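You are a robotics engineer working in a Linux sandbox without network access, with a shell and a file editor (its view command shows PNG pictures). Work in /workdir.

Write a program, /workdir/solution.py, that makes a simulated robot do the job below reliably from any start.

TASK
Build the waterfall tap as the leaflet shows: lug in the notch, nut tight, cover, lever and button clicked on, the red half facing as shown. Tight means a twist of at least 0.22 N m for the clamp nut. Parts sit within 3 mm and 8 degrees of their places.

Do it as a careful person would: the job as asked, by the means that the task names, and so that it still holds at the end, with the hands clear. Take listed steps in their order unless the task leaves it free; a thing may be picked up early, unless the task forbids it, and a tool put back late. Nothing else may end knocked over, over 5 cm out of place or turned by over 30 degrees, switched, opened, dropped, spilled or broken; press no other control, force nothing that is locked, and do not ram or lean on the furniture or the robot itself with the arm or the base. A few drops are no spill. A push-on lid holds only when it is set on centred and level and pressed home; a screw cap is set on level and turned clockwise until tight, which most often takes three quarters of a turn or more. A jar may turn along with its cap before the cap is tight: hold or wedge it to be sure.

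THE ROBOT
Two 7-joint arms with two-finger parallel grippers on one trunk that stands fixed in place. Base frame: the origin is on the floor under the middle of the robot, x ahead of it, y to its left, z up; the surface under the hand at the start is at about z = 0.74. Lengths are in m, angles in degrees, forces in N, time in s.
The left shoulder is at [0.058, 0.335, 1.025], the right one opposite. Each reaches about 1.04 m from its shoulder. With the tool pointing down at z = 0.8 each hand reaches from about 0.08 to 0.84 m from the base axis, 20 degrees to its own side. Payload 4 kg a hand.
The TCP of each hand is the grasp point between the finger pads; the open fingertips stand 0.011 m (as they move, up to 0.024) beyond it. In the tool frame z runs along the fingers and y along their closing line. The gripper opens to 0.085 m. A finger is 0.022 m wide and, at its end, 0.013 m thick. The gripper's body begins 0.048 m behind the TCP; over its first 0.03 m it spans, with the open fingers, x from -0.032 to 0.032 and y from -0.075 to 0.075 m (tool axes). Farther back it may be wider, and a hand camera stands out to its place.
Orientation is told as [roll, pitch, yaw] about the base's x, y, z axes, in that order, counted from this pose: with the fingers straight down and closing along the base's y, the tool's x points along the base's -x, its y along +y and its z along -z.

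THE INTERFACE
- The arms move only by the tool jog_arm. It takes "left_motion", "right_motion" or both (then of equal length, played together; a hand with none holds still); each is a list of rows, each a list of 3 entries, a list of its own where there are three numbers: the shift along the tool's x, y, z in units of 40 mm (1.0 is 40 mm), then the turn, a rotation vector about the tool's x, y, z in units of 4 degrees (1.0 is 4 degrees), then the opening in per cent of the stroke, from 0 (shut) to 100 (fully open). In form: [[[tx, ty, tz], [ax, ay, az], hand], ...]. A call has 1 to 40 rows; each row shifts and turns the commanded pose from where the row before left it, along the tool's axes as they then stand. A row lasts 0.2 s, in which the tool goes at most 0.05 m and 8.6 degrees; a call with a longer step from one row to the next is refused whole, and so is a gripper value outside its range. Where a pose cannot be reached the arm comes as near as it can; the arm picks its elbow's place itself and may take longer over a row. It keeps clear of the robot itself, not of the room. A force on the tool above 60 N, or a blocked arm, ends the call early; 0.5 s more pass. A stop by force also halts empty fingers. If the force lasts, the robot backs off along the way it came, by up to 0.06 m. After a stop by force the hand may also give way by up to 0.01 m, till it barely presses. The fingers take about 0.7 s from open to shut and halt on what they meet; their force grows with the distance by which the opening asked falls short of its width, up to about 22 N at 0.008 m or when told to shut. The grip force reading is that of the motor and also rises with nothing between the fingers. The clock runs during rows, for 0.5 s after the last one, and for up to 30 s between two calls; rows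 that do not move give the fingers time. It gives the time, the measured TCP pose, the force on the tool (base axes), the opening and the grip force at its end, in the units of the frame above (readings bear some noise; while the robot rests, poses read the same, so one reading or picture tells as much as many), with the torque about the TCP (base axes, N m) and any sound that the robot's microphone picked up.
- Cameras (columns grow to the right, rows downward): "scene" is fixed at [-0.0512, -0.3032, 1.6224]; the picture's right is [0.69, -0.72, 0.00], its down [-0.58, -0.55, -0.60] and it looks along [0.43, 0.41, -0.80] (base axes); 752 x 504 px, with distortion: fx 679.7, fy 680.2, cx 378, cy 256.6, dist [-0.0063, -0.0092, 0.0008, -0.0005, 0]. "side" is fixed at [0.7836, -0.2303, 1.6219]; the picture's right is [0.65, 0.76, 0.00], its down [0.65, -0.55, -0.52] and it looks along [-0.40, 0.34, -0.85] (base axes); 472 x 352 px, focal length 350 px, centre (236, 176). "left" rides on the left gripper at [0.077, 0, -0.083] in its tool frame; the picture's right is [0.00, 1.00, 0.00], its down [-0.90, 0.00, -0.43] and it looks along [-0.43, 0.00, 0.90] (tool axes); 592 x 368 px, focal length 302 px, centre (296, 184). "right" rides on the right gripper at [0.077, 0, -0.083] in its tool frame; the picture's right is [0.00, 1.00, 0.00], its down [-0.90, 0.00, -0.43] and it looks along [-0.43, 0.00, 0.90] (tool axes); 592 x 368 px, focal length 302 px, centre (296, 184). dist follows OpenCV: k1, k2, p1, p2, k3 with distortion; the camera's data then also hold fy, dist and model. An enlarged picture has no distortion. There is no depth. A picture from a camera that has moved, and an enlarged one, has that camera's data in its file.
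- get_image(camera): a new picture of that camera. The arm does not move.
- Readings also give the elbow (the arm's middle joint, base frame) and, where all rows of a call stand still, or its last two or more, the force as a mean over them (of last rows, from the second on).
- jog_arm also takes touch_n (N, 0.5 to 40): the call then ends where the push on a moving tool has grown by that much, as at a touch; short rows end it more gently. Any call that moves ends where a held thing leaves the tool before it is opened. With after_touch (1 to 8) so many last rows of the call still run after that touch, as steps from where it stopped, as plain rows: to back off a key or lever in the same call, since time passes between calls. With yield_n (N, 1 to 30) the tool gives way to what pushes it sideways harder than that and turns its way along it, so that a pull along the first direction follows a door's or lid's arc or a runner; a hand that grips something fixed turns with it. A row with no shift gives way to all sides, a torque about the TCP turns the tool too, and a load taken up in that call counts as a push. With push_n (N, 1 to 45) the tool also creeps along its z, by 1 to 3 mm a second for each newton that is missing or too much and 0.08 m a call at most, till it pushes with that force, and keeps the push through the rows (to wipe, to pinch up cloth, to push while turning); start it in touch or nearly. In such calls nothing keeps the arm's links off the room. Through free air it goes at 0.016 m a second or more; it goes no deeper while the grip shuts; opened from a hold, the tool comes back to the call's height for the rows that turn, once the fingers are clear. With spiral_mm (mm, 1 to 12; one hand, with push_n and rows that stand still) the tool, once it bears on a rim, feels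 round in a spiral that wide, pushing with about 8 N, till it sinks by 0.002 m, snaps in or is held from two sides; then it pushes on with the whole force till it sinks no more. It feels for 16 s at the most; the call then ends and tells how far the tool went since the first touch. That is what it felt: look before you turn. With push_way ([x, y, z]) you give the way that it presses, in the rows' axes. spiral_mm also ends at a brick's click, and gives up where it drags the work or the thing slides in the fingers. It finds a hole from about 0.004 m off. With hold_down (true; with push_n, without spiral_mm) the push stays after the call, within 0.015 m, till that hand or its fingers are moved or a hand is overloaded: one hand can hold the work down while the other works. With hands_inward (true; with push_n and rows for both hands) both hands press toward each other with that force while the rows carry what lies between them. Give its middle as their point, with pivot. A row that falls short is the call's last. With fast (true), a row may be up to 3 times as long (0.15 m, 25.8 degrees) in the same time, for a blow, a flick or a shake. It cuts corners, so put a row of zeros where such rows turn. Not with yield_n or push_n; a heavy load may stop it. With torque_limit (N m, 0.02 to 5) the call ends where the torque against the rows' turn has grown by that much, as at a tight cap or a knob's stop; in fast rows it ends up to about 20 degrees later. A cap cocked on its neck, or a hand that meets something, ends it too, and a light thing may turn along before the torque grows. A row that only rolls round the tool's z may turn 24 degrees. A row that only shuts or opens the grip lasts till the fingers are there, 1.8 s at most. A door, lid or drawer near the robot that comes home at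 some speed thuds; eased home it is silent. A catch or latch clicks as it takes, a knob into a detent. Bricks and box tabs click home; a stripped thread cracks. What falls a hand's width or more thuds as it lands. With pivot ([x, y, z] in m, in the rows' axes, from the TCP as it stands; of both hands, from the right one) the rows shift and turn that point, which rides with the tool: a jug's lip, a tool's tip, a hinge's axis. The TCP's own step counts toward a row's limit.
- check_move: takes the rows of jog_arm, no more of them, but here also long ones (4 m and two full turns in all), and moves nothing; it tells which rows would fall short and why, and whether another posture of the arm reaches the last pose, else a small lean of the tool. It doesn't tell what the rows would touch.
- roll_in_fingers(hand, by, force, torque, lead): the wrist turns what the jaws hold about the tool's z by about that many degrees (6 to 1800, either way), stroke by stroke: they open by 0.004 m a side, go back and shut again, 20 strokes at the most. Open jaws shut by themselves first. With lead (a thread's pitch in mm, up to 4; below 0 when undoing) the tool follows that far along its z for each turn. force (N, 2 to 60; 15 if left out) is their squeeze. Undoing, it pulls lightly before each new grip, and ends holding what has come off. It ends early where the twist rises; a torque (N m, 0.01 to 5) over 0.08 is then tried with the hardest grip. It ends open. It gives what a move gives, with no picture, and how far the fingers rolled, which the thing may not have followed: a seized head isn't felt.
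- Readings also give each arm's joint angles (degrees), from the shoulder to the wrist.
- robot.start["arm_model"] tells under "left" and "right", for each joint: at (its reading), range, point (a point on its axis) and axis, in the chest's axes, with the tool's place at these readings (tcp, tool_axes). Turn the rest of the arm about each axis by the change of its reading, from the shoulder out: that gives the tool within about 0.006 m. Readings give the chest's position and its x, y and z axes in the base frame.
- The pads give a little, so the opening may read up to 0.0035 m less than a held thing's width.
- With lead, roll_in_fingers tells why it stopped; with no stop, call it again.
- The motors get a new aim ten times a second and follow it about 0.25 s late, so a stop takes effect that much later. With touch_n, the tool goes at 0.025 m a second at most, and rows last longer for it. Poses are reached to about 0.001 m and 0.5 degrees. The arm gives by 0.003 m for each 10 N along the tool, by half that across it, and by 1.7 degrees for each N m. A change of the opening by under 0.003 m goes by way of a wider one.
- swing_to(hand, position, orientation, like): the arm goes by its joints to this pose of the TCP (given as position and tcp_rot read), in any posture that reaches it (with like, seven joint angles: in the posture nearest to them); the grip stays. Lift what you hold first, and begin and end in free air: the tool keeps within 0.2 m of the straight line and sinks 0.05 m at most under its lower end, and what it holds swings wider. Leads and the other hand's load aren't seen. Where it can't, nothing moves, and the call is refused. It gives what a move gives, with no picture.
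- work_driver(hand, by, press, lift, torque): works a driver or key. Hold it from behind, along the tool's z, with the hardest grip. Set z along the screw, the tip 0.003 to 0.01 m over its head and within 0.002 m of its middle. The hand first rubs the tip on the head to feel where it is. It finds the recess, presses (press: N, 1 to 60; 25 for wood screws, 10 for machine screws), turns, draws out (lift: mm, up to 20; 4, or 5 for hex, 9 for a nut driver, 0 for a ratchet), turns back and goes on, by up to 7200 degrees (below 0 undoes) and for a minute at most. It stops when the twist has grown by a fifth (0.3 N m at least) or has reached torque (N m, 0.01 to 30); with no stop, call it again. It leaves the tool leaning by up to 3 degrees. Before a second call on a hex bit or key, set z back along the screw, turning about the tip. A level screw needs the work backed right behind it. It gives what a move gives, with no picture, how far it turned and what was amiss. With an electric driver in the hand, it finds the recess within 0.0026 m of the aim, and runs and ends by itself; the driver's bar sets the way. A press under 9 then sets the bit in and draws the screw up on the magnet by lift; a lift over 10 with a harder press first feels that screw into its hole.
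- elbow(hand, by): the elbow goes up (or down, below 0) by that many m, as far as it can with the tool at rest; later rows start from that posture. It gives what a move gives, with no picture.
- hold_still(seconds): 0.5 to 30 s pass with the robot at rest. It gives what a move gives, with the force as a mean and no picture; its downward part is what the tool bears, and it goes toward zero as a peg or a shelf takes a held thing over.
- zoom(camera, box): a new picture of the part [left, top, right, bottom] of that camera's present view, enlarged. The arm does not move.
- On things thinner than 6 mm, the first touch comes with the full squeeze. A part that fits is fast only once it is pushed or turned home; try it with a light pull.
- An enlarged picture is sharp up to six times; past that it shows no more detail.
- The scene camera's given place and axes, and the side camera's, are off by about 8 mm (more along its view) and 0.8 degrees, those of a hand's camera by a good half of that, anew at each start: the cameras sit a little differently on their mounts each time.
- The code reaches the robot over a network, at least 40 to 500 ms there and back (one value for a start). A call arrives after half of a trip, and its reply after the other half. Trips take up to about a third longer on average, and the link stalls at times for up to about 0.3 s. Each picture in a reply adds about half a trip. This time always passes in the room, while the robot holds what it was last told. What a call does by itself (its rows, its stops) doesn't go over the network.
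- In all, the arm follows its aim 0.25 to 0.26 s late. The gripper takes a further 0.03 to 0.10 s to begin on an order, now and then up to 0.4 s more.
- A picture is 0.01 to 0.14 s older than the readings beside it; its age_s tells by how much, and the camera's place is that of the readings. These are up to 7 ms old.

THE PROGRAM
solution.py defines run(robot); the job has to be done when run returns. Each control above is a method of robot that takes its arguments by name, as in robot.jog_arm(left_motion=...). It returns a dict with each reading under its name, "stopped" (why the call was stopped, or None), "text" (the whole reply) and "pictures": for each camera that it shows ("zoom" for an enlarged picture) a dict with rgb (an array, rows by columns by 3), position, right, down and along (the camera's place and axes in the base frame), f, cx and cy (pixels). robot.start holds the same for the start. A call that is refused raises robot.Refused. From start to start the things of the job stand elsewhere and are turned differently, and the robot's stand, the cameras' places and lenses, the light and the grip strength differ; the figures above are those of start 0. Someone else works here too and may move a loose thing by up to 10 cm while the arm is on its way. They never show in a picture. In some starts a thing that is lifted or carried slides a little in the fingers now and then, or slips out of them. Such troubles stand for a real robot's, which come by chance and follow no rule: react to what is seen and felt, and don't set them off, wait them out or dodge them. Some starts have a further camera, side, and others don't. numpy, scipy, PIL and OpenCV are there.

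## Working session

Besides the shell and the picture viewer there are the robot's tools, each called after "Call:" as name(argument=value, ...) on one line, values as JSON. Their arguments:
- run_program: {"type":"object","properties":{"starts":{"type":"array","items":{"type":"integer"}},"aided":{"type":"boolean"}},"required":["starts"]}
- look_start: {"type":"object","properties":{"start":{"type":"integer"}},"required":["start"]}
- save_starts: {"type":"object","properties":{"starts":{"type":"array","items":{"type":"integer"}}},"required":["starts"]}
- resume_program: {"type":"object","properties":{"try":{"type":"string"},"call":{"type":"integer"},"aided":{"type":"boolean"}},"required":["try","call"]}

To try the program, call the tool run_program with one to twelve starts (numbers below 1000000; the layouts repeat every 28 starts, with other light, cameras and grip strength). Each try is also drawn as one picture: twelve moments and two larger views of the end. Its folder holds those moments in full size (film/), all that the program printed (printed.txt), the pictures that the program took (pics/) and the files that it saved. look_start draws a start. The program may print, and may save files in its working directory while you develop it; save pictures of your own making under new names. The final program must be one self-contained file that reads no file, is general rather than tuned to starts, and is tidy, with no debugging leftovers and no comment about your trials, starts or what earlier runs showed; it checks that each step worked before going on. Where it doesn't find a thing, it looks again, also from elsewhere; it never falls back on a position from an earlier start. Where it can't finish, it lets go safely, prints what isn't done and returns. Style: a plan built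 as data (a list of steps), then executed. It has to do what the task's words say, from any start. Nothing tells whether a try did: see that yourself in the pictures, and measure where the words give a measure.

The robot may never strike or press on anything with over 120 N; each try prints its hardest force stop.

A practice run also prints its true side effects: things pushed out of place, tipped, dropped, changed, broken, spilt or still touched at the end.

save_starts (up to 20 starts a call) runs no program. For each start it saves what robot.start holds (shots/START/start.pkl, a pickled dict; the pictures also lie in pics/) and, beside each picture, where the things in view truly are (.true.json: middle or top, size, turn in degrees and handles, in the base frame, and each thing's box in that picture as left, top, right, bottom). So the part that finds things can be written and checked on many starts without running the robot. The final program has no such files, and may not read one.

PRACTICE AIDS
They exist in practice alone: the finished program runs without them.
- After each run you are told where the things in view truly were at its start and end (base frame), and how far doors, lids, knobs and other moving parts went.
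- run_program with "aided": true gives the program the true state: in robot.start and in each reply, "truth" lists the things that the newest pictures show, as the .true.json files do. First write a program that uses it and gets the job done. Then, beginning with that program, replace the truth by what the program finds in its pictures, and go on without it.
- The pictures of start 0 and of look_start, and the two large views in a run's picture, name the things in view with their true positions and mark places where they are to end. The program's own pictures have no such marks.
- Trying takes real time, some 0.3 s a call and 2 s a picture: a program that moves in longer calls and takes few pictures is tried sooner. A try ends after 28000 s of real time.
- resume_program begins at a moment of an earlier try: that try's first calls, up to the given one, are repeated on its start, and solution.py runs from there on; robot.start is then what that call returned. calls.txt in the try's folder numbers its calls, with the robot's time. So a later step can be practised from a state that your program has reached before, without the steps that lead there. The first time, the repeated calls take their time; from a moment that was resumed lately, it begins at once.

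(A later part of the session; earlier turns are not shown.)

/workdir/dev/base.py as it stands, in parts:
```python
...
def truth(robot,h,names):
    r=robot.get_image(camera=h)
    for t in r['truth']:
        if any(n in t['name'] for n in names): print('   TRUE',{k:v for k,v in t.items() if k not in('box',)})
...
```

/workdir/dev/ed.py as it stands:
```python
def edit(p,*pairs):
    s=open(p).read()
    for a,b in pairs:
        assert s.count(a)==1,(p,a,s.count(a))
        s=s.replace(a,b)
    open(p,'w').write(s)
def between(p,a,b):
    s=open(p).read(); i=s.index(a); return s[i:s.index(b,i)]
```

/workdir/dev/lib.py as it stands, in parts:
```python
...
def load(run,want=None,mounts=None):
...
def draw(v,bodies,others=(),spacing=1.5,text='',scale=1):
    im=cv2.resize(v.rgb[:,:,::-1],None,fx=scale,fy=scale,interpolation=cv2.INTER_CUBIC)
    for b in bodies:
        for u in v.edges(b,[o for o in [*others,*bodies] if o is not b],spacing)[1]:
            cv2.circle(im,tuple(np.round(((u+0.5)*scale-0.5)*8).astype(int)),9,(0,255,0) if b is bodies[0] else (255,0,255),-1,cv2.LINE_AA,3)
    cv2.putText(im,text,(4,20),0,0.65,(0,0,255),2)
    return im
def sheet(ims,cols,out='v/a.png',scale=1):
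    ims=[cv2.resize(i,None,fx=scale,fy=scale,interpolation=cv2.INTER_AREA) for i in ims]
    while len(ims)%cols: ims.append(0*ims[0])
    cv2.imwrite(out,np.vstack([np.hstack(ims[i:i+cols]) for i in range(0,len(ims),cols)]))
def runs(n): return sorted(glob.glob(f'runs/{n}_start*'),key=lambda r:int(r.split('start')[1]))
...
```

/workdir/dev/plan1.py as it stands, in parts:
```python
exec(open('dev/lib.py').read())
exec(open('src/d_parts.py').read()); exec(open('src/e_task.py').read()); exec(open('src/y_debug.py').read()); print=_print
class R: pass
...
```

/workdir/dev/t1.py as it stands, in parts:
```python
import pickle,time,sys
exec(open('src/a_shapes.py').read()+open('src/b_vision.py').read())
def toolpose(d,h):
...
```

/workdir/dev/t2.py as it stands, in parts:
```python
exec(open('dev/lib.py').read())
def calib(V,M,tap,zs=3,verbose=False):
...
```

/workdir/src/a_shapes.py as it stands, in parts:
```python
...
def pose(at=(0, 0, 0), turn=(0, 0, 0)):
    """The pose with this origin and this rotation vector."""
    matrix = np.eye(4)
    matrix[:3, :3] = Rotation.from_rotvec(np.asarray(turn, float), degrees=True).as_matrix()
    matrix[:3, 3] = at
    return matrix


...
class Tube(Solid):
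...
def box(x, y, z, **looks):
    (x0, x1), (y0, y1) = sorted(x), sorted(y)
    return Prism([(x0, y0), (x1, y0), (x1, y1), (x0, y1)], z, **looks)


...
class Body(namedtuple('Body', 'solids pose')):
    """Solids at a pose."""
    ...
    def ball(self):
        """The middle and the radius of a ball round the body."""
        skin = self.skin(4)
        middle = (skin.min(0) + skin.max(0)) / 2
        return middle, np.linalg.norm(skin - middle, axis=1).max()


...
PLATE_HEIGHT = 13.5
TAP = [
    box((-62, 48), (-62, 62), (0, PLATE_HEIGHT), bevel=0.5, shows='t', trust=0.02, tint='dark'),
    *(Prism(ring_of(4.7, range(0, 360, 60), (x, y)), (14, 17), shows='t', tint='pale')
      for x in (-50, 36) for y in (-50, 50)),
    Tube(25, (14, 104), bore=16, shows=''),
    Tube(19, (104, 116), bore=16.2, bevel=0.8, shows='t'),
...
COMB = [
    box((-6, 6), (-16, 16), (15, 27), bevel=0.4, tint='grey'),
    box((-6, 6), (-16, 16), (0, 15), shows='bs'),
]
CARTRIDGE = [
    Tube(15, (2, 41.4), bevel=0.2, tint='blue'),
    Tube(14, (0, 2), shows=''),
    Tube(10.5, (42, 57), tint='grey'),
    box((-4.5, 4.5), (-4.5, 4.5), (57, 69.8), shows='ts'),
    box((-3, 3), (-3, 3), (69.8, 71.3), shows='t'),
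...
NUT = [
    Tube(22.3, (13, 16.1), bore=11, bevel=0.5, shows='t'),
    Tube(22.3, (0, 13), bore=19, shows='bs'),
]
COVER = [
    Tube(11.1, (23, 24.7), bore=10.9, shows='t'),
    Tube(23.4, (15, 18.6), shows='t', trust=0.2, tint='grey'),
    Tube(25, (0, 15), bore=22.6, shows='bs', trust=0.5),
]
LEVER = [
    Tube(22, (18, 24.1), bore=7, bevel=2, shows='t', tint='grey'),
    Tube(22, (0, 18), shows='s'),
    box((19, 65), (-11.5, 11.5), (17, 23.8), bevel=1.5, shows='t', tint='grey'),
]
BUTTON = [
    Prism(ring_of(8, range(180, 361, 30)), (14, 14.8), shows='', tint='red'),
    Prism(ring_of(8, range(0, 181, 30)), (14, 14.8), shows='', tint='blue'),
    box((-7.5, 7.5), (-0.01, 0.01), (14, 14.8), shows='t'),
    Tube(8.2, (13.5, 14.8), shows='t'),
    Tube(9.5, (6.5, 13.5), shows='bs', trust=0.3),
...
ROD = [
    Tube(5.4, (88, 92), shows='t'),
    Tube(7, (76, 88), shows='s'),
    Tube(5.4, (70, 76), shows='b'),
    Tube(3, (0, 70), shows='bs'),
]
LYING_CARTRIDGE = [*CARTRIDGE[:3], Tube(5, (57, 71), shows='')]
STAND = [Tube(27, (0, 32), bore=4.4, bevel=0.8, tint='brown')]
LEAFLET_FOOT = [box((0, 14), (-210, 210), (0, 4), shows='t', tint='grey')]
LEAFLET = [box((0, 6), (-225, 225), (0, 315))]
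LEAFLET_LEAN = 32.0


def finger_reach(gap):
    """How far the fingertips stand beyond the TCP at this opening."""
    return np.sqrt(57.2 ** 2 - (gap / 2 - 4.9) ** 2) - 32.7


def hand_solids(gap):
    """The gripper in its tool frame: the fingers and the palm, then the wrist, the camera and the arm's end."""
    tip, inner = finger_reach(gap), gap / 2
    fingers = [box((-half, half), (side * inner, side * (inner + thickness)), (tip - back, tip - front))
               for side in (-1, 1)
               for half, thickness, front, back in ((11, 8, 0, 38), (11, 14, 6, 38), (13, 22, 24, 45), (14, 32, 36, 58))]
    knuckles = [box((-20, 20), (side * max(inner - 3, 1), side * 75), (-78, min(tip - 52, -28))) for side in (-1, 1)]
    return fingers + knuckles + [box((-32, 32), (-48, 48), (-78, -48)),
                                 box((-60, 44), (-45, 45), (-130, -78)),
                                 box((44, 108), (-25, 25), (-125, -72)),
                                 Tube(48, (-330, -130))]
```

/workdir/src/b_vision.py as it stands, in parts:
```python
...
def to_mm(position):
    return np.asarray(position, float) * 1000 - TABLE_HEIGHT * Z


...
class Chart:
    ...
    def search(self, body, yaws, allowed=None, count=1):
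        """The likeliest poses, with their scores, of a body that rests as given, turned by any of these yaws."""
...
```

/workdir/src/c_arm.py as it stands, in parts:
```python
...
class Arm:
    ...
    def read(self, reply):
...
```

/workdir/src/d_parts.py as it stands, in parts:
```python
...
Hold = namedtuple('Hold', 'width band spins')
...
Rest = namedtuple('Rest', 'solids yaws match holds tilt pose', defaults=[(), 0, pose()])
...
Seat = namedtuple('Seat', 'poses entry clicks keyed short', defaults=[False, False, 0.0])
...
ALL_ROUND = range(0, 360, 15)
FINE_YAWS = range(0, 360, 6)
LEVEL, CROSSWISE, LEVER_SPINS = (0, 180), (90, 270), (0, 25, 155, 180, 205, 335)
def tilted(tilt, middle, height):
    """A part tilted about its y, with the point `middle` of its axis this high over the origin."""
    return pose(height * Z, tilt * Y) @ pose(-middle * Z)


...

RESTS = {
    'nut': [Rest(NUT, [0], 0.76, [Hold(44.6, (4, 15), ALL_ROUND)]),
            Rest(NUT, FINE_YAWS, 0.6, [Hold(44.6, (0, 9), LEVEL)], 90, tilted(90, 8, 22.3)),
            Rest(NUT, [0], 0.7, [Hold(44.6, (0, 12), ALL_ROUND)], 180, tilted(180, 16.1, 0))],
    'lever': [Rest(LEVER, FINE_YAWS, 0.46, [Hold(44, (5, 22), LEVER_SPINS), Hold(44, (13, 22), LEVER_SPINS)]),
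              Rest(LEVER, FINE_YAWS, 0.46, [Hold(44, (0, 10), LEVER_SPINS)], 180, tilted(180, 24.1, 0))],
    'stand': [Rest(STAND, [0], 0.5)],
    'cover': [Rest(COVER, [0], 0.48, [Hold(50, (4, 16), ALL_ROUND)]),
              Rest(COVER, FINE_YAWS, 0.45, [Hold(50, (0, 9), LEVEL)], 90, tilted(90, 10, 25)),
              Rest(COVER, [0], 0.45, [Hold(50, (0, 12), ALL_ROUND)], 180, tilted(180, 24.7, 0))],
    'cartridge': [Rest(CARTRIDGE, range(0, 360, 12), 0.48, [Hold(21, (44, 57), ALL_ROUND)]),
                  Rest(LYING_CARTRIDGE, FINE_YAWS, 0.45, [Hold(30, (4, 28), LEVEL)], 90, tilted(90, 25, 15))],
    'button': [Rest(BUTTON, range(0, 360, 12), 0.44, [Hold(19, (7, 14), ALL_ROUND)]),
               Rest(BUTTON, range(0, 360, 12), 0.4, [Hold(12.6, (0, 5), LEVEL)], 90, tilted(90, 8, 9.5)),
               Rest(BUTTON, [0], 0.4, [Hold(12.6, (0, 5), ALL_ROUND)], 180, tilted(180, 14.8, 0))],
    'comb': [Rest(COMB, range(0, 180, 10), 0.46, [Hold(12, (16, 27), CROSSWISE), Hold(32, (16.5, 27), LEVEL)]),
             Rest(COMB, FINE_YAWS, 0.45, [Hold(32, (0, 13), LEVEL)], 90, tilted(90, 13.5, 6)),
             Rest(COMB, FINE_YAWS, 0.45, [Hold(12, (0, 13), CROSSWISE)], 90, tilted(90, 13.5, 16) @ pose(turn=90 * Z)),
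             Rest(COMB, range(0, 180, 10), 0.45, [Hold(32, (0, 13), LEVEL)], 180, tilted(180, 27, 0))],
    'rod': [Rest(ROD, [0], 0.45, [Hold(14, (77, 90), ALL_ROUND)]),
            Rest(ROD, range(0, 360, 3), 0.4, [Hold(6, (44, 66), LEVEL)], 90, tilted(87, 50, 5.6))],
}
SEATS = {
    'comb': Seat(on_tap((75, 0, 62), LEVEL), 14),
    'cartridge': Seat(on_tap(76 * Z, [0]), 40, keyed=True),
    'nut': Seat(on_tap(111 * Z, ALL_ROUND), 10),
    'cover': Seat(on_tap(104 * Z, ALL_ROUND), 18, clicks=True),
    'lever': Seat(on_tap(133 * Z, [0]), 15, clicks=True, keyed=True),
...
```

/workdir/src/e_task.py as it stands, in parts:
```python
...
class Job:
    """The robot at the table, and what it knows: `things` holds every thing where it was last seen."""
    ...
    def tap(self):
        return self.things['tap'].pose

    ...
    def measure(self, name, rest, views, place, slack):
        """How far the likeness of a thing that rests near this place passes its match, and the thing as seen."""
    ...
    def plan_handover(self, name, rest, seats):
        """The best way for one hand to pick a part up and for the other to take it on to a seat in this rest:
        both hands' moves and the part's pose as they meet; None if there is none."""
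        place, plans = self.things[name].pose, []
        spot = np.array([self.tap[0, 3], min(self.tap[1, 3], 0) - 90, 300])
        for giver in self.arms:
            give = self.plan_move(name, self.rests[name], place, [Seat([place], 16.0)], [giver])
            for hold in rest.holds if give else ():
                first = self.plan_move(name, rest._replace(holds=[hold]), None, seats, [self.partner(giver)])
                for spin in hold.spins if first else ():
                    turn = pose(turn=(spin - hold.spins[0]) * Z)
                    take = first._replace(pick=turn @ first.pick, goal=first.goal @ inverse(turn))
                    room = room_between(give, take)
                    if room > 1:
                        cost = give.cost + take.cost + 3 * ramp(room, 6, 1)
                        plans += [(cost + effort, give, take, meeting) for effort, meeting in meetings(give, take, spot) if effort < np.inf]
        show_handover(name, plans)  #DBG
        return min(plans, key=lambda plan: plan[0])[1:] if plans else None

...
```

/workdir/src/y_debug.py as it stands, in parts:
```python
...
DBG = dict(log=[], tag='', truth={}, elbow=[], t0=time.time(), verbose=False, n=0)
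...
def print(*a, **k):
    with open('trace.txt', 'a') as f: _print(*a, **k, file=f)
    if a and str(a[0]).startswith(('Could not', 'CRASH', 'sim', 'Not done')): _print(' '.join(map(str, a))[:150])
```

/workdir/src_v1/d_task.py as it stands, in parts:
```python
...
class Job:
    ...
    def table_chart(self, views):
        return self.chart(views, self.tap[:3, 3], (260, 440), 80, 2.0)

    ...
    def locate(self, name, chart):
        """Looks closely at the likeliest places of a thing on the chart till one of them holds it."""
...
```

```bash
cd /workdir; for n in comb cartridge nut cover lever button rod; do echo -n "$n: "; grep -h "FINAL $n" runs/029_*/trace.txt | sed -E 's/.*\] ([0-9-]+) [-0-9.]+$/\1/' | tr '\n' ' '; echo; done; cat > dev/fall0.py <<'E'
exec(open('dev/lib.py').read())
name=sys.argv[1]; ims=[]
for r in runs('029'):
    D,V,m=load(r,lambda t:t=='fallen '+name)
    for v in V:
        t=v.truth[name]
        if t['tilt']<5 and len(sys.argv)<3: continue
        ims.append(draw(v,[],text=f"{r[-2:]} t{t['tilt']}") if 0 else cv2.putText(v.rgb[:,100:492,::-1].copy() if name not in('rod','lever') else v.rgb[:,:,::-1].copy(),f"{r[-2:]} t{t['tilt']}",(4,24),0,0.8,(0,0,255),2))
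sheet(ims,6 if name not in('rod','lever') else 4,f'v/f_{name}.png',0.7 if name not in('rod','lever') else 0.65)
print(name,len(ims))
E
for n in comb nut cover lever button rod cartridge; do python3 dev/fall0.py $n; done
```

```text
comb: 90 90 90 90 90 90 90 90 90 90 
cartridge: 90 90 90 90 0 90 90 90 90 90 
nut: 0 0 180 180 180 0 0 180 0 180 
cover: 180 180 180 0 180 0 0 180 0 180 
lever: 180 90 180 0 0 0 180 0 20 180 
button: 180 90 180 180 65 65 90 180 0 180 
rod: 87 87 87 87 87 87 87 87 87 87 
comb 20
nut 8
cover 12
lever 12
button 16
rod 16
cartridge 18
```

View /workdir/v/f_comb.png

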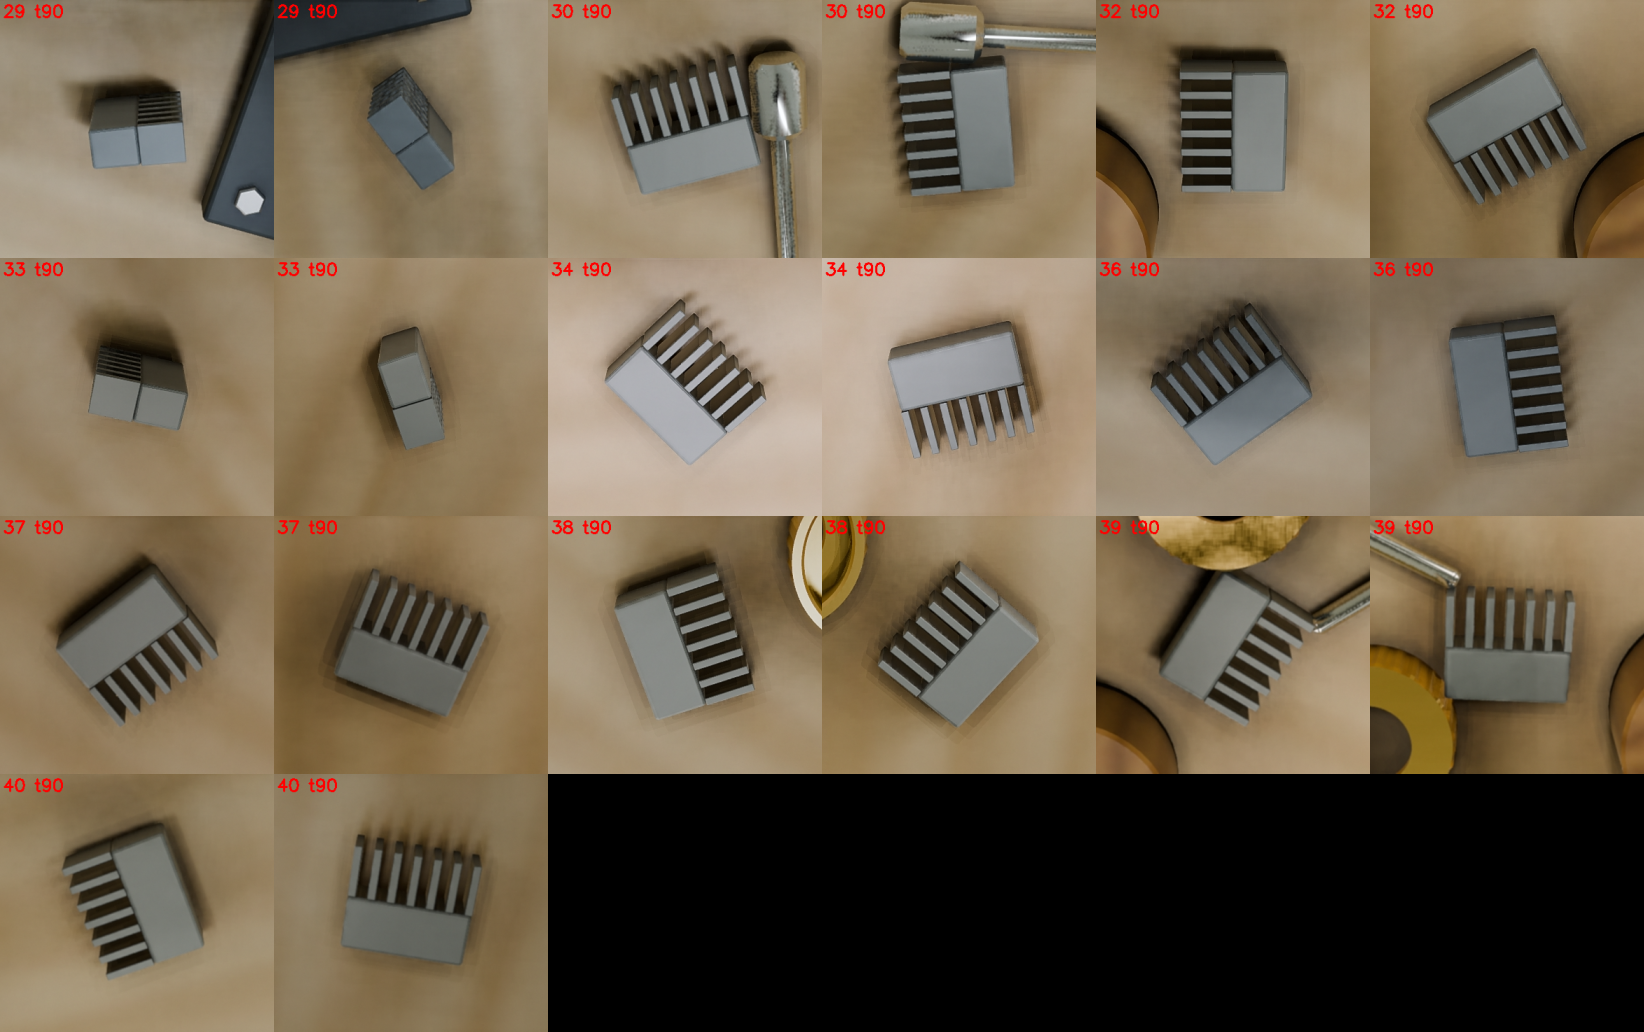

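View /workdir/v/f_button.png

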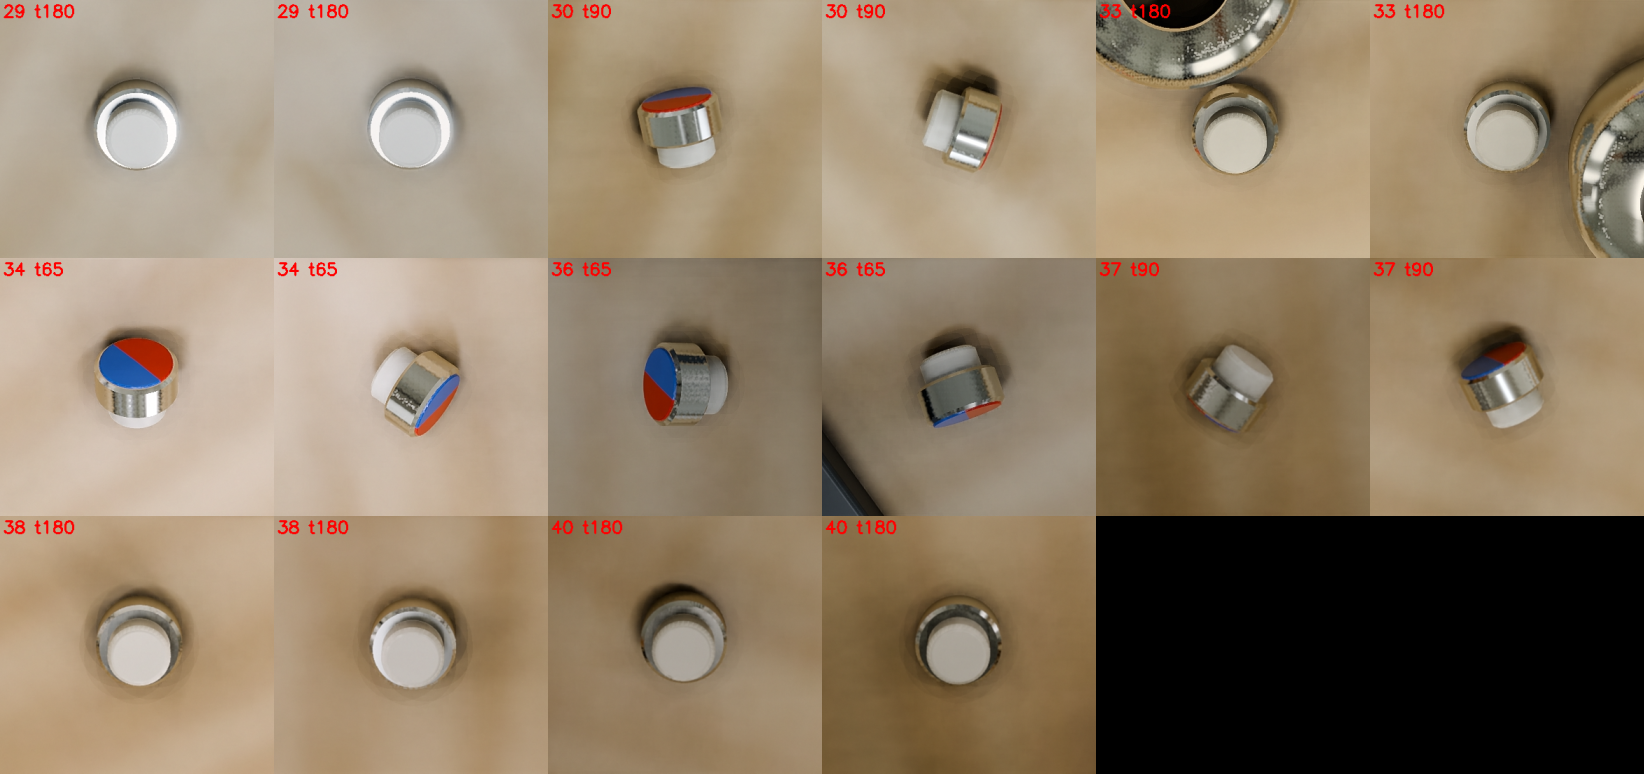

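View /workdir/v/f_lever.png

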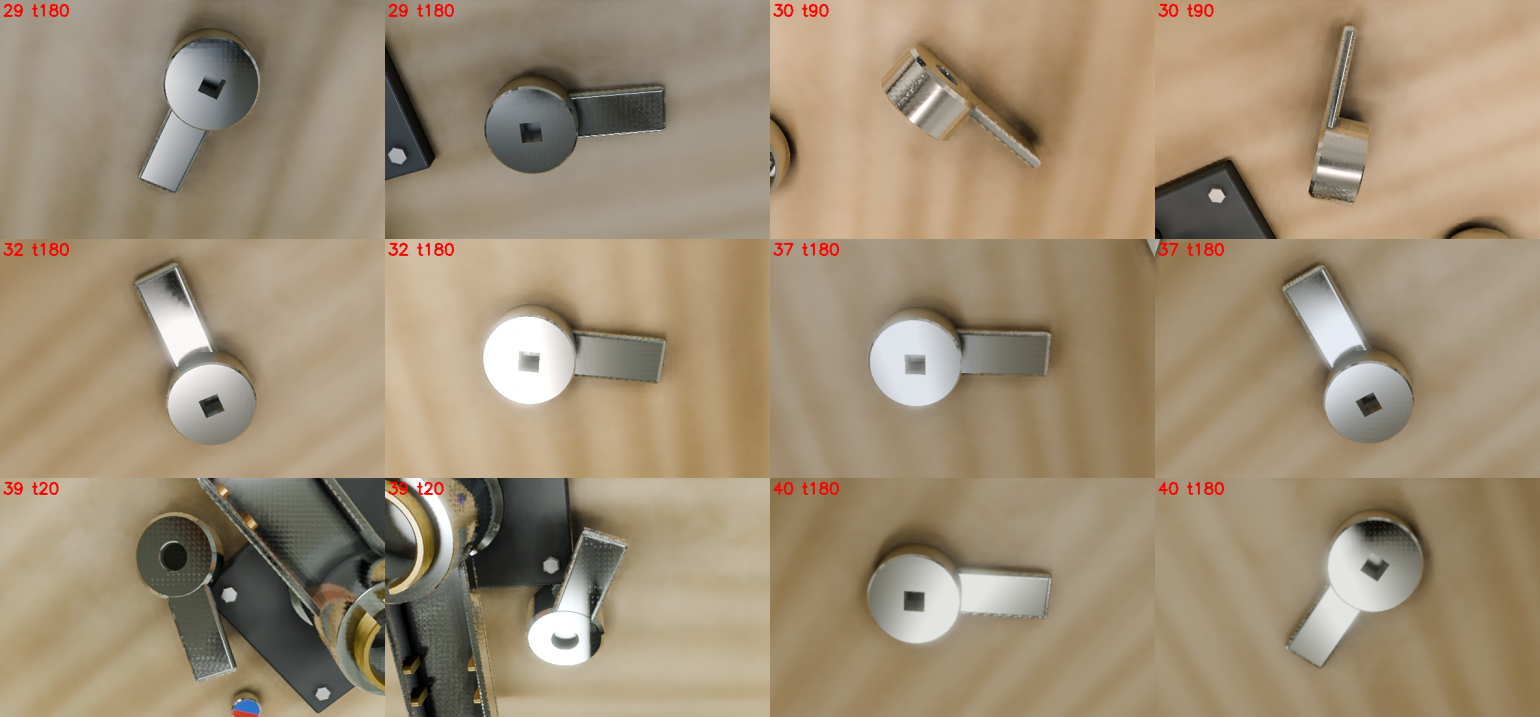

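View /workdir/v/f_cover.png

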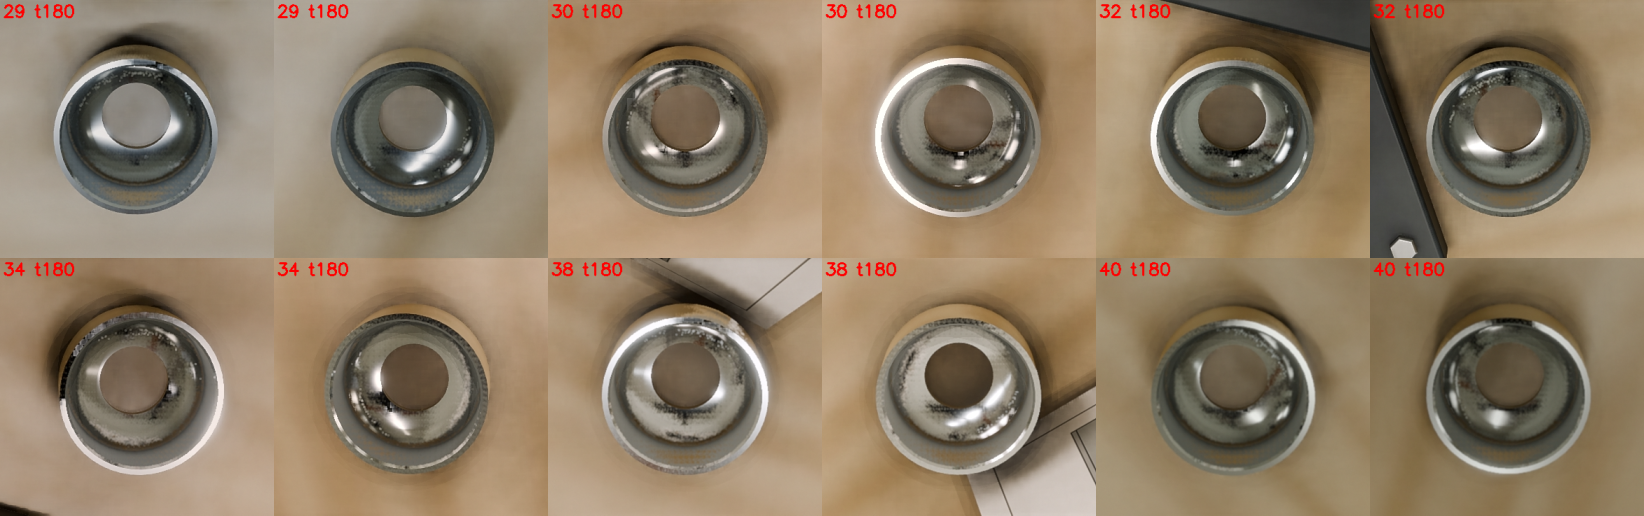

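View /workdir/v/f_nut.png

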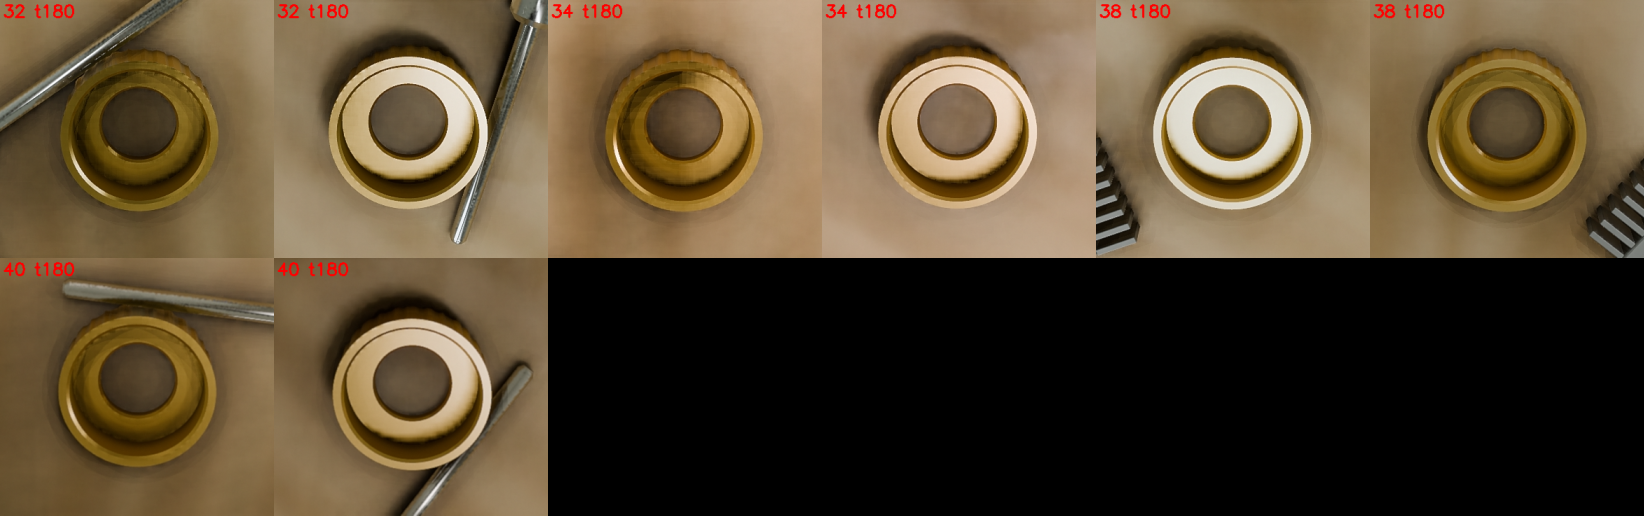

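```bash
cd /workdir; cat > /tmp/e1.py <<'E'
exec(open('dev/ed.py').read())
edit('src/a_shapes.py',("""LYING_CARTRIDGE = [*CARTRIDGE[:3], Tube(5, (57, 71), shows='')]
""",""),("""LEAFLET_LEAN = 32.0
""","""LEAFLET_LEAN = 32.0

# A part that has fallen over shows other edges, and a round one may have rolled by any angle.
FALLEN_COMB = [
    box((-6, 6), (-16, 16), (13.5, 27), bevel=0.4, tint='grey'),
    *(box((-6, 6), (y - 0.9, y + 0.9), (0, 13.5), shows='bs') for y in np.linspace(-15.1, 15.1, 7)),
]
FALLEN_CARTRIDGE = [*CARTRIDGE[:3], Tube(5, (57, 71), shows='')]
FALLEN_NUT = [
    Tube(19, (13, 16.1), bore=11, shows='tb'),
    Tube(22.3, (0, 16.1), bore=19, shows='bs'),
]
FALLEN_COVER = [
    COVER[0],
    Tube(22.6, (17, 19), bore=18, shows='', tint='grey'),
    Tube(25, (0, 15), bore=22.6, shows='b', tint='grey'),
]
FALLEN_LEVER = [
    Tube(22, (0, 24.1), shows='b', tint='grey'),
    box((-4.8, 4.8), (-4.8, 4.8), (0, 1), shows='b'),
    box((19, 65), (-11.5, 11.5), (17, 23.8), shows='b', tint='grey'),
]
FALLEN_BUTTON = [
    Tube(8.2, (13.5, 14.8), shows='t'),
    Tube(9.5, (6.5, 13.5), shows='bs'),
    Tube(6.6, (0, 6.5), shows='bs', tint='grey'),
]
"""))
s=open('src/d_parts.py').read()
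a=s.index("RESTS = {"); b=s.index("SEATS = {")
s=s[:a]+'''RESTS = {
    'nut': [Rest(NUT, [0], 0.76, [Hold(44.6, (4, 15), ALL_ROUND)]),
            Rest(FALLEN_NUT, [0], 0.7, [Hold(44.6, (0, 12), ALL_ROUND)], 180, tilted(180, 16.1, 0))],
    'lever': [Rest(LEVER, FINE_YAWS, 0.46, [Hold(44, (5, 22), LEVER_SPINS), Hold(44, (13, 22), LEVER_SPINS)]),
              Rest(FALLEN_LEVER, FINE_YAWS, 0.46, [Hold(44, (0, 10), LEVER_SPINS)], 180, tilted(180, 24.1, 0))],
    'stand': [Rest(STAND, [0], 0.5)],
    'cover': [Rest(COVER, [0], 0.48, [Hold(50, (4, 16), ALL_ROUND)]),
              Rest(FALLEN_COVER, [0], 0.45, [Hold(50, (0, 12), ALL_ROUND)], 180, tilted(180, 24.7, 0))],
    'cartridge': [Rest(CARTRIDGE, range(0, 360, 12), 0.48, [Hold(21, (44, 57), ALL_ROUND)]),
                  Rest(FALLEN_CARTRIDGE, FINE_YAWS, 0.45, [Hold(30, (4, 28), LEVEL)], 90, tilted(90, 25, 15))],
    'button': [Rest(BUTTON, range(0, 360, 12), 0.44, [Hold(19, (7, 14), ALL_ROUND)]),
               Rest(FALLEN_BUTTON, range(0, 360, 12), 0.4, [Hold(13.2, (0, 5), LEVEL)], 65, tilted(65, 0, 6)),
               Rest(FALLEN_BUTTON, range(0, 360, 12), 0.4, [Hold(13.2, (0, 5), LEVEL)], 90, tilted(90, 8, 9.5)),
               Rest(FALLEN_BUTTON, [0], 0.4, [Hold(13.2, (0, 5), ALL_ROUND)], 180, tilted(180, 14.8, 0))],
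    'comb': [Rest(COMB, range(0, 180, 10), 0.46, [Hold(12, (16, 27), CROSSWISE), Hold(32, (16.5, 27), LEVEL)]),
             Rest(FALLEN_COMB, FINE_YAWS, 0.45, [Hold(32, (0, 13), LEVEL)], 90, tilted(90, 13.5, 6)),
             Rest(FALLEN_COMB, FINE_YAWS, 0.45, [Hold(12, (0, 13), CROSSWISE)], 90, tilted(90, 13.5, 16) @ pose(turn=90 * Z)),
             Rest(FALLEN_COMB, range(0, 180, 6), 0.45, [Hold(32, (0, 13), LEVEL)], 180, tilted(180, 27, 0))],
    'rod': [Rest(ROD, [0], 0.45, [Hold(14, (77, 90), ALL_ROUND)]),
            Rest(ROD, range(0, 360, 3), 0.4, [Hold(6, (44, 66), LEVEL)], 90, tilted(87, 50, 5.6))],
}
'''+s[b:]
open('src/d_parts.py','w').write(s)
edit('src/e_task.py',("[Seat([place], 16.0)], [giver])","[Seat([place], 16.0, keyed=True)], [giver])"))
E
python3 /tmp/e1.py
cat > dev/fall1.py <<'E'
exec(open('dev/plan1.py').read().split("if __name__")[0])
globals()['show_measure']=lambda *a:None
def fjob(r):
    D=pickle.load(open(f'{r}/log.pkl','rb')); D,V,_=load(r,lambda t:t.startswith(('fallen','survey')),D['mounts'])
    n=int(r.split('start')[1])%28; rb=R(); rb.start=pickle.load(open(f'shots/{n}/start.pkl','rb'))
    job=Job(rb); DBG['job']=job
    for k,s in (('tap',TAP),('leaflet',LEAFLET),('stand',STAND)): job.things[k]=Body(s,D['things'][k])
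    for k in SEATS:
        t=D['truth'][k]; c=to_mm(t['centre'])
        job.things[k]=Body([Tube(dict(comb=12,cartridge=15,nut=22,cover=25,lever=15,button=9,rod=4)[k],(0,max(2*c[2],1)))],pose(c*[1,1,0]))
    return job,D,V
def close(arg):
    r,name=arg; job,D,V=fjob(r); views=[v for v in V if v.tag=='fallen '+name]; t=D['truth'][name]; c=to_mm(t['centre'])
    if not views: return f'{r[-2:]} -',[]
    chart=job.chart(views,c+[5,-5,0],24,80,0.8); found=[]
    for rest in RESTS[name][name=='rod':]:
        (_,place),=chart.search(Body(rest.solids,rest.pose),rest.yaws)
        found.append((*job.measure(name,rest,views,place,2.0),rest))
    m,b,rest=max(found,key=lambda e:e[0])
    return f"{r[-2:]} tilt {t['tilt']:3} z{c[2]:.0f}: "+' '.join(f"{x.tilt}:{m_+x.match:.2f}{'*' if x is rest and m>0 else ' '}" for m_,_,x in found)+f" {(b.ball()[0]-c).round(1)}",[draw(v,[b],text=r[-2:])[:,100:492] if name not in('rod','lever') else draw(v,[b],text=r[-2:]) for v in views[:1]]
if __name__=='__main__':
    from multiprocessing import Pool
    P=Pool(2)
    for name in sys.argv[1].split(','):
        out=P.map(close,[(r,name) for r in runs('029')],1); print(name)
        for o,_ in out: print(' ',o)
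        sheet([i for _,ims in out for i in ims],5 if name not in('rod','lever') else 4,f'v/f_{name}.png',0.8 if name not in('rod','lever') else 0.6)
E
export OMP_NUM_THREADS=1 OPENBLAS_NUM_THREADS=1; time python3 dev/fall1.py comb,button,nut,cover,lever,cartridge,rod
```

```text
comb
  29 tilt  90 z16: 0:0.32  90:0.18  90:0.62* 180:0.23  [-0.5 -0.1 -0. ]
  30 tilt  90 z6: 0:0.38  90:0.79* 90:0.44  180:0.42  [ 0.2 -0.   0. ]
  32 tilt  90 z6: 0:0.47  90:0.74* 90:0.52  180:0.51  [ 0.5 -0.1  0. ]
  33 tilt  90 z16: 0:0.35  90:0.18  90:0.50* 180:0.15  [-0.2 -0.3 -0. ]
  34 tilt  90 z6: 0:0.24  90:0.70* 90:0.40  180:0.24  [ 1.  -0.1  0. ]
  36 tilt  90 z6: 0:0.42  90:0.81* 90:0.38  180:0.30  [-0.3 -0.5  0. ]
  37 tilt  90 z6: 0:0.34  90:0.70* 90:0.34  180:0.27  [-0. -0.  0.]
  38 tilt  90 z6: 0:0.27  90:0.81* 90:0.52  180:0.33  [-0.1  0.2  0. ]
  39 tilt  90 z6: 0:0.29  90:0.74* 90:0.37  180:0.25  [-0.2 -0.6  0. ]
  40 tilt  90 z6: 0:0.30  90:0.68* 90:0.39  180:0.24  [ 0.5  0.3 -0. ]
button
  29 tilt 180 z7: 0:0.27  65:0.37  90:0.29  180:0.85* [-0.3  0.2  0.4]
  30 tilt  90 z10: 0:0.30  65:0.37  90:0.66* 180:0.43  [ 1.3  0.1 -0.4]
  32 -
  33 tilt 180 z7: 0:0.28  65:0.35  90:0.33  180:0.66* [ 0.2 -0.   0.4]
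  34 tilt  65 z9: 0:0.25  65:0.66* 90:0.27  180:0.46  [ 1.1 -0.7  1.3]
  36 tilt  65 z9: 0:0.23  65:0.67* 90:0.35  180:0.49  [-0.7  0.1  1.3]
  37 tilt  90 z10: 0:0.24  65:0.51  90:0.66* 180:0.40  [ 0.9  0.6 -0.4]
  38 tilt 180 z7: 0:0.28  65:0.38  90:0.30  180:0.74* [0.2 0.2 0.4]
  39 tilt   0 z7: 0:0.79* 65:0.33  90:0.44  180:0.45  [ 0.2 -0.8  0.4]
  40 tilt 180 z7: 0:0.29  65:0.44  90:0.40  180:0.77* [ 0.6 -0.   0.4]
nut
  29 tilt   0 z8: 0:0.94* 180:0.41  [-0.2 -0.2  0.1]
  30 tilt   0 z8: 0:0.93* 180:0.43  [0.1 0.3 0.1]
  32 tilt 180 z8: 0:0.70  180:0.94* [-0.1  0.5  0.1]
  33 -
  34 tilt 180 z8: 0:0.72  180:0.92* [0.5 0.7 0.1]
  36 tilt   0 z8: 0:0.92* 180:0.41  [-0.6 -0.3  0.1]
  37 tilt   0 z8: 0:0.91* 180:0.44  [-0.  -0.2  0.1]
  38 tilt 180 z8: 0:0.82  180:0.94* [-0.   0.8  0.1]
  39 tilt   0 z8: 0:0.94* 180:0.42  [ 0.5 -0.2  0.1]
  40 tilt 180 z8: 0:0.78  180:0.94* [ 0.3 -0.1  0.1]
cover
  29 tilt 180 z13: 0:0.44  180:0.72* [-0.3  0.1 -0.6]
  30 tilt 180 z13: 0:0.44  180:0.63* [-0.6  1.  -0.6]
  32 tilt 180 z13: 0:0.48  180:0.69* [-0.7 -0.8 -0.6]
  33 tilt   0 z13: 0:0.63* 180:0.38  [ 0.1 -0.4 -0.7]
  34 tilt 180 z13: 0:0.46  180:0.61* [ 0.2  0.6 -0.6]
  36 tilt   0 z13: 0:0.72* 180:0.39  [-0.3 -0.4 -0.7]
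  37 tilt   0 z13: 0:0.62* 180:0.36  [-0.1 -0.7 -0.7]
  38 tilt 180 z13: 0:0.45  180:0.65* [-0.2 -0.8 -0.6]
  39 tilt   0 z13: 0:0.65* 180:0.38  [-0.2 -0.9 -0.7]
  40 tilt 180 z13: 0:0.41  180:0.63* [ 0.4 -1.5 -0.6]
lever
  29 tilt 180 z12: 0:0.34  180:0.64* [ 2.8 -0.   0.1]
  30 tilt  90 z19: 0:0.18  180:0.18  [ 2.4  0.9 -7. ]
  32 tilt 180 z12: 0:0.36  180:0.66* [0.5 2.8 0.1]
  33 tilt   0 z12: 0:0.61* 180:0.46  [0.2 0.2 0. ]
  34 tilt   0 z12: 0:0.68* 180:0.45  [-1.4  0.1  0.1]
  36 tilt   0 z12: 0:0.70* 180:0.38  [-1.1 -2.3  0.1]
  37 tilt 180 z12: 0:0.39  180:0.62* [1.7 2.  0.1]
  38 tilt   0 z12: 0:0.61* 180:0.44  [0.2 1.2 0.1]
  39 tilt  20 z26: 0:0.48* 180:0.44  [ -1.   -0.2 -13.9]
  40 tilt 180 z12: 0:0.35  180:0.62* [0.1 0.9 0.1]
cartridge
  29 tilt  90 z16: 0:0.22  90:0.77* [-4.8 -1.  -1. ]
  30 tilt  90 z14: 0:0.07  90:0.73* [3.2 3.7 1. ]
  32 tilt  90 z17: 0:0.12  90:0.78* [ 4.9 -2.4 -2. ]
  33 tilt  90 z15: 0:0.10  90:0.73* [-2.9 -3.   0. ]
  34 tilt   0 z35: 0:0.69* 90:0.12  [-0.9 -0.1  0.7]
  36 tilt  90 z14: 0:0.24  90:0.78* [ 2.8 -0.   1. ]
  37 tilt  90 z14: 0:0.08  90:0.78* [ 4.  -3.1  1. ]
  38 tilt  90 z14: 0:0.21  90:0.78* [ 2.3 -2.8  1. ]
  39 tilt  90 z14: 0:0.12  90:0.76* [2.6 5.4 1. ]
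  40 tilt  90 z14: 0:0.13  90:0.73* [-0.9  1.   1. ]
rod
  29 -
  30 tilt  87 z5: 90:0.70* [3.8 2.9 2.2]
  32 tilt  87 z5: 90:0.72* [2.7 0.9 2.2]
  33 tilt  87 z5: 90:0.72* [0.9 0.5 2.2]
  34 tilt  87 z5: 90:0.73* [2.6 0.7 2.2]
  36 tilt  87 z5: 90:0.70* [-0.6  0.2  2.2]
  37 tilt  87 z5: 90:0.77* [ 3.3 -0.7  2.2]
  38 tilt  87 z5: 90:0.72* [0.1 1.7 2.2]
  39 tilt  87 z5: 90:0.70* [ 1.6 -0.2  2.2]
  40 tilt   2 z50: 90:0.05  [-13.9  19.9 -42.8]
real	2m34.761s
user	4m55.552s
sys	0m3.151s
```

```bash
cd /workdir; cat > /tmp/e2.py <<'E'
exec(open('dev/ed.py').read())
edit('src/d_parts.py',("FALLEN_NUT, [0], 0.7,","FALLEN_NUT, [0], 0.76,"),("FALLEN_LEVER, FINE_YAWS, 0.46","FALLEN_LEVER, FINE_YAWS, 0.5"),("FALLEN_COVER, [0], 0.45","FALLEN_COVER, [0], 0.5"),
("FALLEN_CARTRIDGE, FINE_YAWS, 0.45","FALLEN_CARTRIDGE, FINE_YAWS, 0.5"),("range(0, 360, 12), 0.4, [Hold(13.2, (0, 5), LEVEL)], 65","range(0, 360, 12), 0.53, [Hold(13.2, (0, 5), LEVEL)], 65"),
("range(0, 360, 12), 0.4, [Hold(13.2, (0, 5), LEVEL)], 90","range(0, 360, 12), 0.53, [Hold(13.2, (0, 5), LEVEL)], 90"),("FALLEN_BUTTON, [0], 0.4,","FALLEN_BUTTON, [0], 0.56,"),
("FINE_YAWS, 0.45, [Hold(32","FINE_YAWS, 0.56, [Hold(32"),("range(0, 180, 6), 0.45","range(0, 180, 6), 0.56"),("range(0, 360, 3), 0.4,","range(0, 360, 3), 0.5,"))
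E
python3 /tmp/e2.py
cat > dev/fall2.py <<'E'
exec(open('dev/fall1.py').read().rsplit("if __name__",1)[0])
def wide(arg):
    r,names=arg; job,D,V=fjob(r); views=[v for v in V if v.tag=='survey'][-4:]; chart=job.table_chart(views); out={}
    for name in names:
        t=D['truth'][name]; c=to_mm(t['centre']); me=job.things.pop(name); t0=time.time()
        if c[2]>-5:
            rests=RESTS[name][name=='rod':]; tried=[]
            job.identify=lambda name,rests,guess,floor=0: tried.append((guess,floor)) and False
            log=[]; s=chart.search
            def spy(*a,**k):
                f=s(*a,**k); log.extend((sc,p) for sc,p in f); return f
            chart.search=spy
            job.locate(name,chart,rests,(0.0,PLATE_HEIGHT)); chart.search=s
            sc=lambda g:[x for x,p in log if p is g.pose][0]
            out[name]=f"{r[-2:]} t{t['tilt']:3} at {(c-job.tap[:3,3])[:2].round()} "+' '.join(f"{sc(g):.2f}{'p' if f else ''}{'*' if np.linalg.norm((g.ball()[0]-c)[:2])<20 else ''}" for g,f in tried)+f' {time.time()-t0:.0f}s'
        job.things[name]=me
    return out
if __name__=='__main__':
    from multiprocessing import Pool
    names=sys.argv[1].split(','); out=Pool(2).map(wide,[(r,names) for r in runs('029')],1)
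    for n in names:
        print(n)
        for o in out: print('  ',o.get(n))
E
export OMP_NUM_THREADS=1 OPENBLAS_NUM_THREADS=1; time python3 dev/fall2.py comb,button,nut,cover,lever,cartridge,rod
```

```text
comb
   29 t 90 at [-23.  90.] 0.32 0.30 0.28 0.22 0.22 0.16p 25s
   30 t 90 at [ 13. 300.] 0.39 0.26 0.26 0.25 0.21* 0.20 25s
   32 t 90 at [ 92. 197.] 0.41 0.40* 0.21 0.20 0.14p 0.13p 27s
   33 t 90 at [ 84. 326.] 0.40 0.25 0.22 0.18 0.14p 0.13p 27s
   34 t 90 at [  74. -169.] 0.30 0.22* 0.19 0.18 0.17 0.16 25s
   36 t 90 at [ -58. -114.] 0.40 0.20* 0.20 0.14 0.14p 0.14p 29s
   37 t 90 at [-56. 303.] 0.34 0.25 0.23* 0.21 0.19 0.13p 25s
   38 t 90 at [136. 203.] 0.48* 0.35 0.18 0.13p 0.12p 0.12p 22s
   39 t 90 at [-43. 226.] 0.31* 0.28 0.26 0.24 0.20 0.13p 28s
   40 t 90 at [ -22. -182.] 0.36 0.25* 0.24 0.22 0.15 0.14p 27s
button
   29 t180 at [ 111. -493.] 0.32 0.22 0.21 0.20p 0.19 0.18 6s
   30 t 90 at [ 52. 141.] 0.24p 0.24 0.23p 0.22 0.22 0.18p 7s
   None
   33 t180 at [  -1. -169.] 0.39* 0.26 0.25 0.23p 0.23 0.19p 6s
   34 t 65 at [  23. -297.] 0.28* 0.25 0.22p 0.19p 0.19 0.19 7s
   36 t 65 at [ 32. -97.] 0.25* 0.25 0.23 0.21 0.20p 0.19 7s
   37 t 90 at [ 73. 138.] 0.24p 0.22p 0.21 0.21 0.20 0.20* 6s
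   38 t180 at [ -14. -243.] 0.56* 0.31 0.27 0.25p 0.25 0.19p 6s
   39 t  0 at [ 28. -92.] 0.30* 0.28 0.25 0.25p 0.23p 0.17p 6s
   40 t180 at [ 82. 147.] 0.47* 0.35 0.26p 0.23p 0.21p 0.21 6s
nut
   29 t  0 at [ 52. 263.] 0.77* 0.27 0.19 0.19 1s
   30 t  0 at [157. 194.] 0.61* 0.22 0.21 0.15p 1s
   32 t180 at [-33. 197.] 0.60* 0.34 0.22 0.21 1s
   33 t180 at [-151.  323.] 0.42* 0.30 0.26 0.21 1s
   34 t180 at [-66. 174.] 0.59* 0.30 0.22 0.15p 1s
   36 t  0 at [-129.   39.] 0.63* 0.33 0.25 0.23 1s
   37 t  0 at [  4. 126.] 0.75* 0.32 0.23 0.16p 1s
   38 t180 at [183. 177.] 0.61* 0.29 0.24 0.16p 1s
   39 t  0 at [ -4. 244.] 0.70* 0.23 0.22 0.22 1s
   40 t180 at [-66. 390.] 0.68* 0.33 0.24 0.21 1s
cover
   29 t180 at [ 110. -328.] 0.39* 0.19 0.17 0.14 1s
   30 t180 at [ -56. -166.] 0.38* 0.16 0.14 0.13 1s
   32 t180 at [ -5. -96.] 0.37* 0.27 0.14 0.13 1s
   33 t  0 at [  39. -171.] 0.27* 0.24 0.19 0.09p 1s
   34 t180 at [118. -51.] 0.30* 0.23 0.12 0.11 1s
   36 t  0 at [155. 116.] 0.41* 0.26 0.16 0.10p 1s
   37 t  0 at [ -10. -208.] 0.34* 0.20 0.16 0.13 1s
   38 t180 at [190. -92.] 0.37* 0.21 0.19 0.10p 1s
   39 t  0 at [ 128. -186.] 0.26* 0.15 0.14 0.14 1s
   40 t180 at [ -27. -398.] 0.27* 0.24 0.15 0.15 1s
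lever
   29 t180 at [ -45. -140.] 0.40* 0.18 0.16 0.14 12s
   30 t 90 at [  61. -133.] 0.19 0.18 0.16 0.16 12s
   32 t180 at [ 146. -256.] 0.45* 0.18 0.18 0.15p 12s
   33 t  0 at [ -20. -271.] 0.32* 0.20 0.14 0.14 11s
   34 t  0 at [ 108. -344.] 0.30* 0.15 0.13p 0.13p 14s
   36 t  0 at [  15. -335.] 0.34* 0.21 0.19 0.13p 13s
   37 t180 at [ 148. -216.] 0.26* 0.21 0.14 0.12p 11s
   38 t  0 at [ -24. -133.] 0.26* 0.25 0.13p 0.13p 12s
   39 t 20 at [-51. -63.] 0.17* 0.15 0.14 0.13 12s
   40 t180 at [  98. -305.] 0.43* 0.21 0.20 0.15p 12s
cartridge
   29 t 90 at [-54. 198.] 0.39* 0.17 0.17 0.13p 10s
   30 t 90 at [  33. -310.] 0.43* 0.15 0.14 0.13p 11s
   32 t 90 at [ -10. -198.] 0.43* 0.23 0.21 0.12 11s
   33 t 90 at [ 84. 203.] 0.52* 0.25 0.22 0.13p 10s
   34 t  0 at [ 32. 208.] 0.18* 0.16 0.15 0.14 11s
   36 t 90 at [  73. -316.] 0.40* 0.26 0.12 0.12p 12s
   37 t 90 at [-176.  131.] 0.33* 0.14 0.13 0.11p 10s
   38 t 90 at [133. 381.] 0.39* 0.21 0.20 0.13 11s
   39 t 90 at [53. 80.] 0.30* 0.16 0.15 0.10p 11s
   40 t 90 at [ -3. 129.] 0.40* 0.25 0.23 0.17 11s
rod
   None
   30 t 87 at [  0. 264.] 0.49 0.48 0.48 8s
   32 t 87 at [-12. 180.] 0.55 0.53 0.39p 7s
   33 t 87 at [-16. 200.] 0.58 0.55 0.44p 7s
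   34 t 87 at [-29. 270.] 0.46 0.46 0.46 8s
   36 t 87 at [  2. 143.] 0.55 0.51 0.37p 7s
   37 t 87 at [129. 274.] 0.54* 0.48 0.39p 8s
   38 t 87 at [102. 348.] 0.65* 0.59 0.37p 8s
   39 t 87 at [  4. 181.] 0.57 0.55 0.32p 8s
   40 t  2 at [ 27. 197.] 0.57 0.54 0.38p 8s
real	5m34.466s
user	10m34.614s
sys	0m8.927s
```

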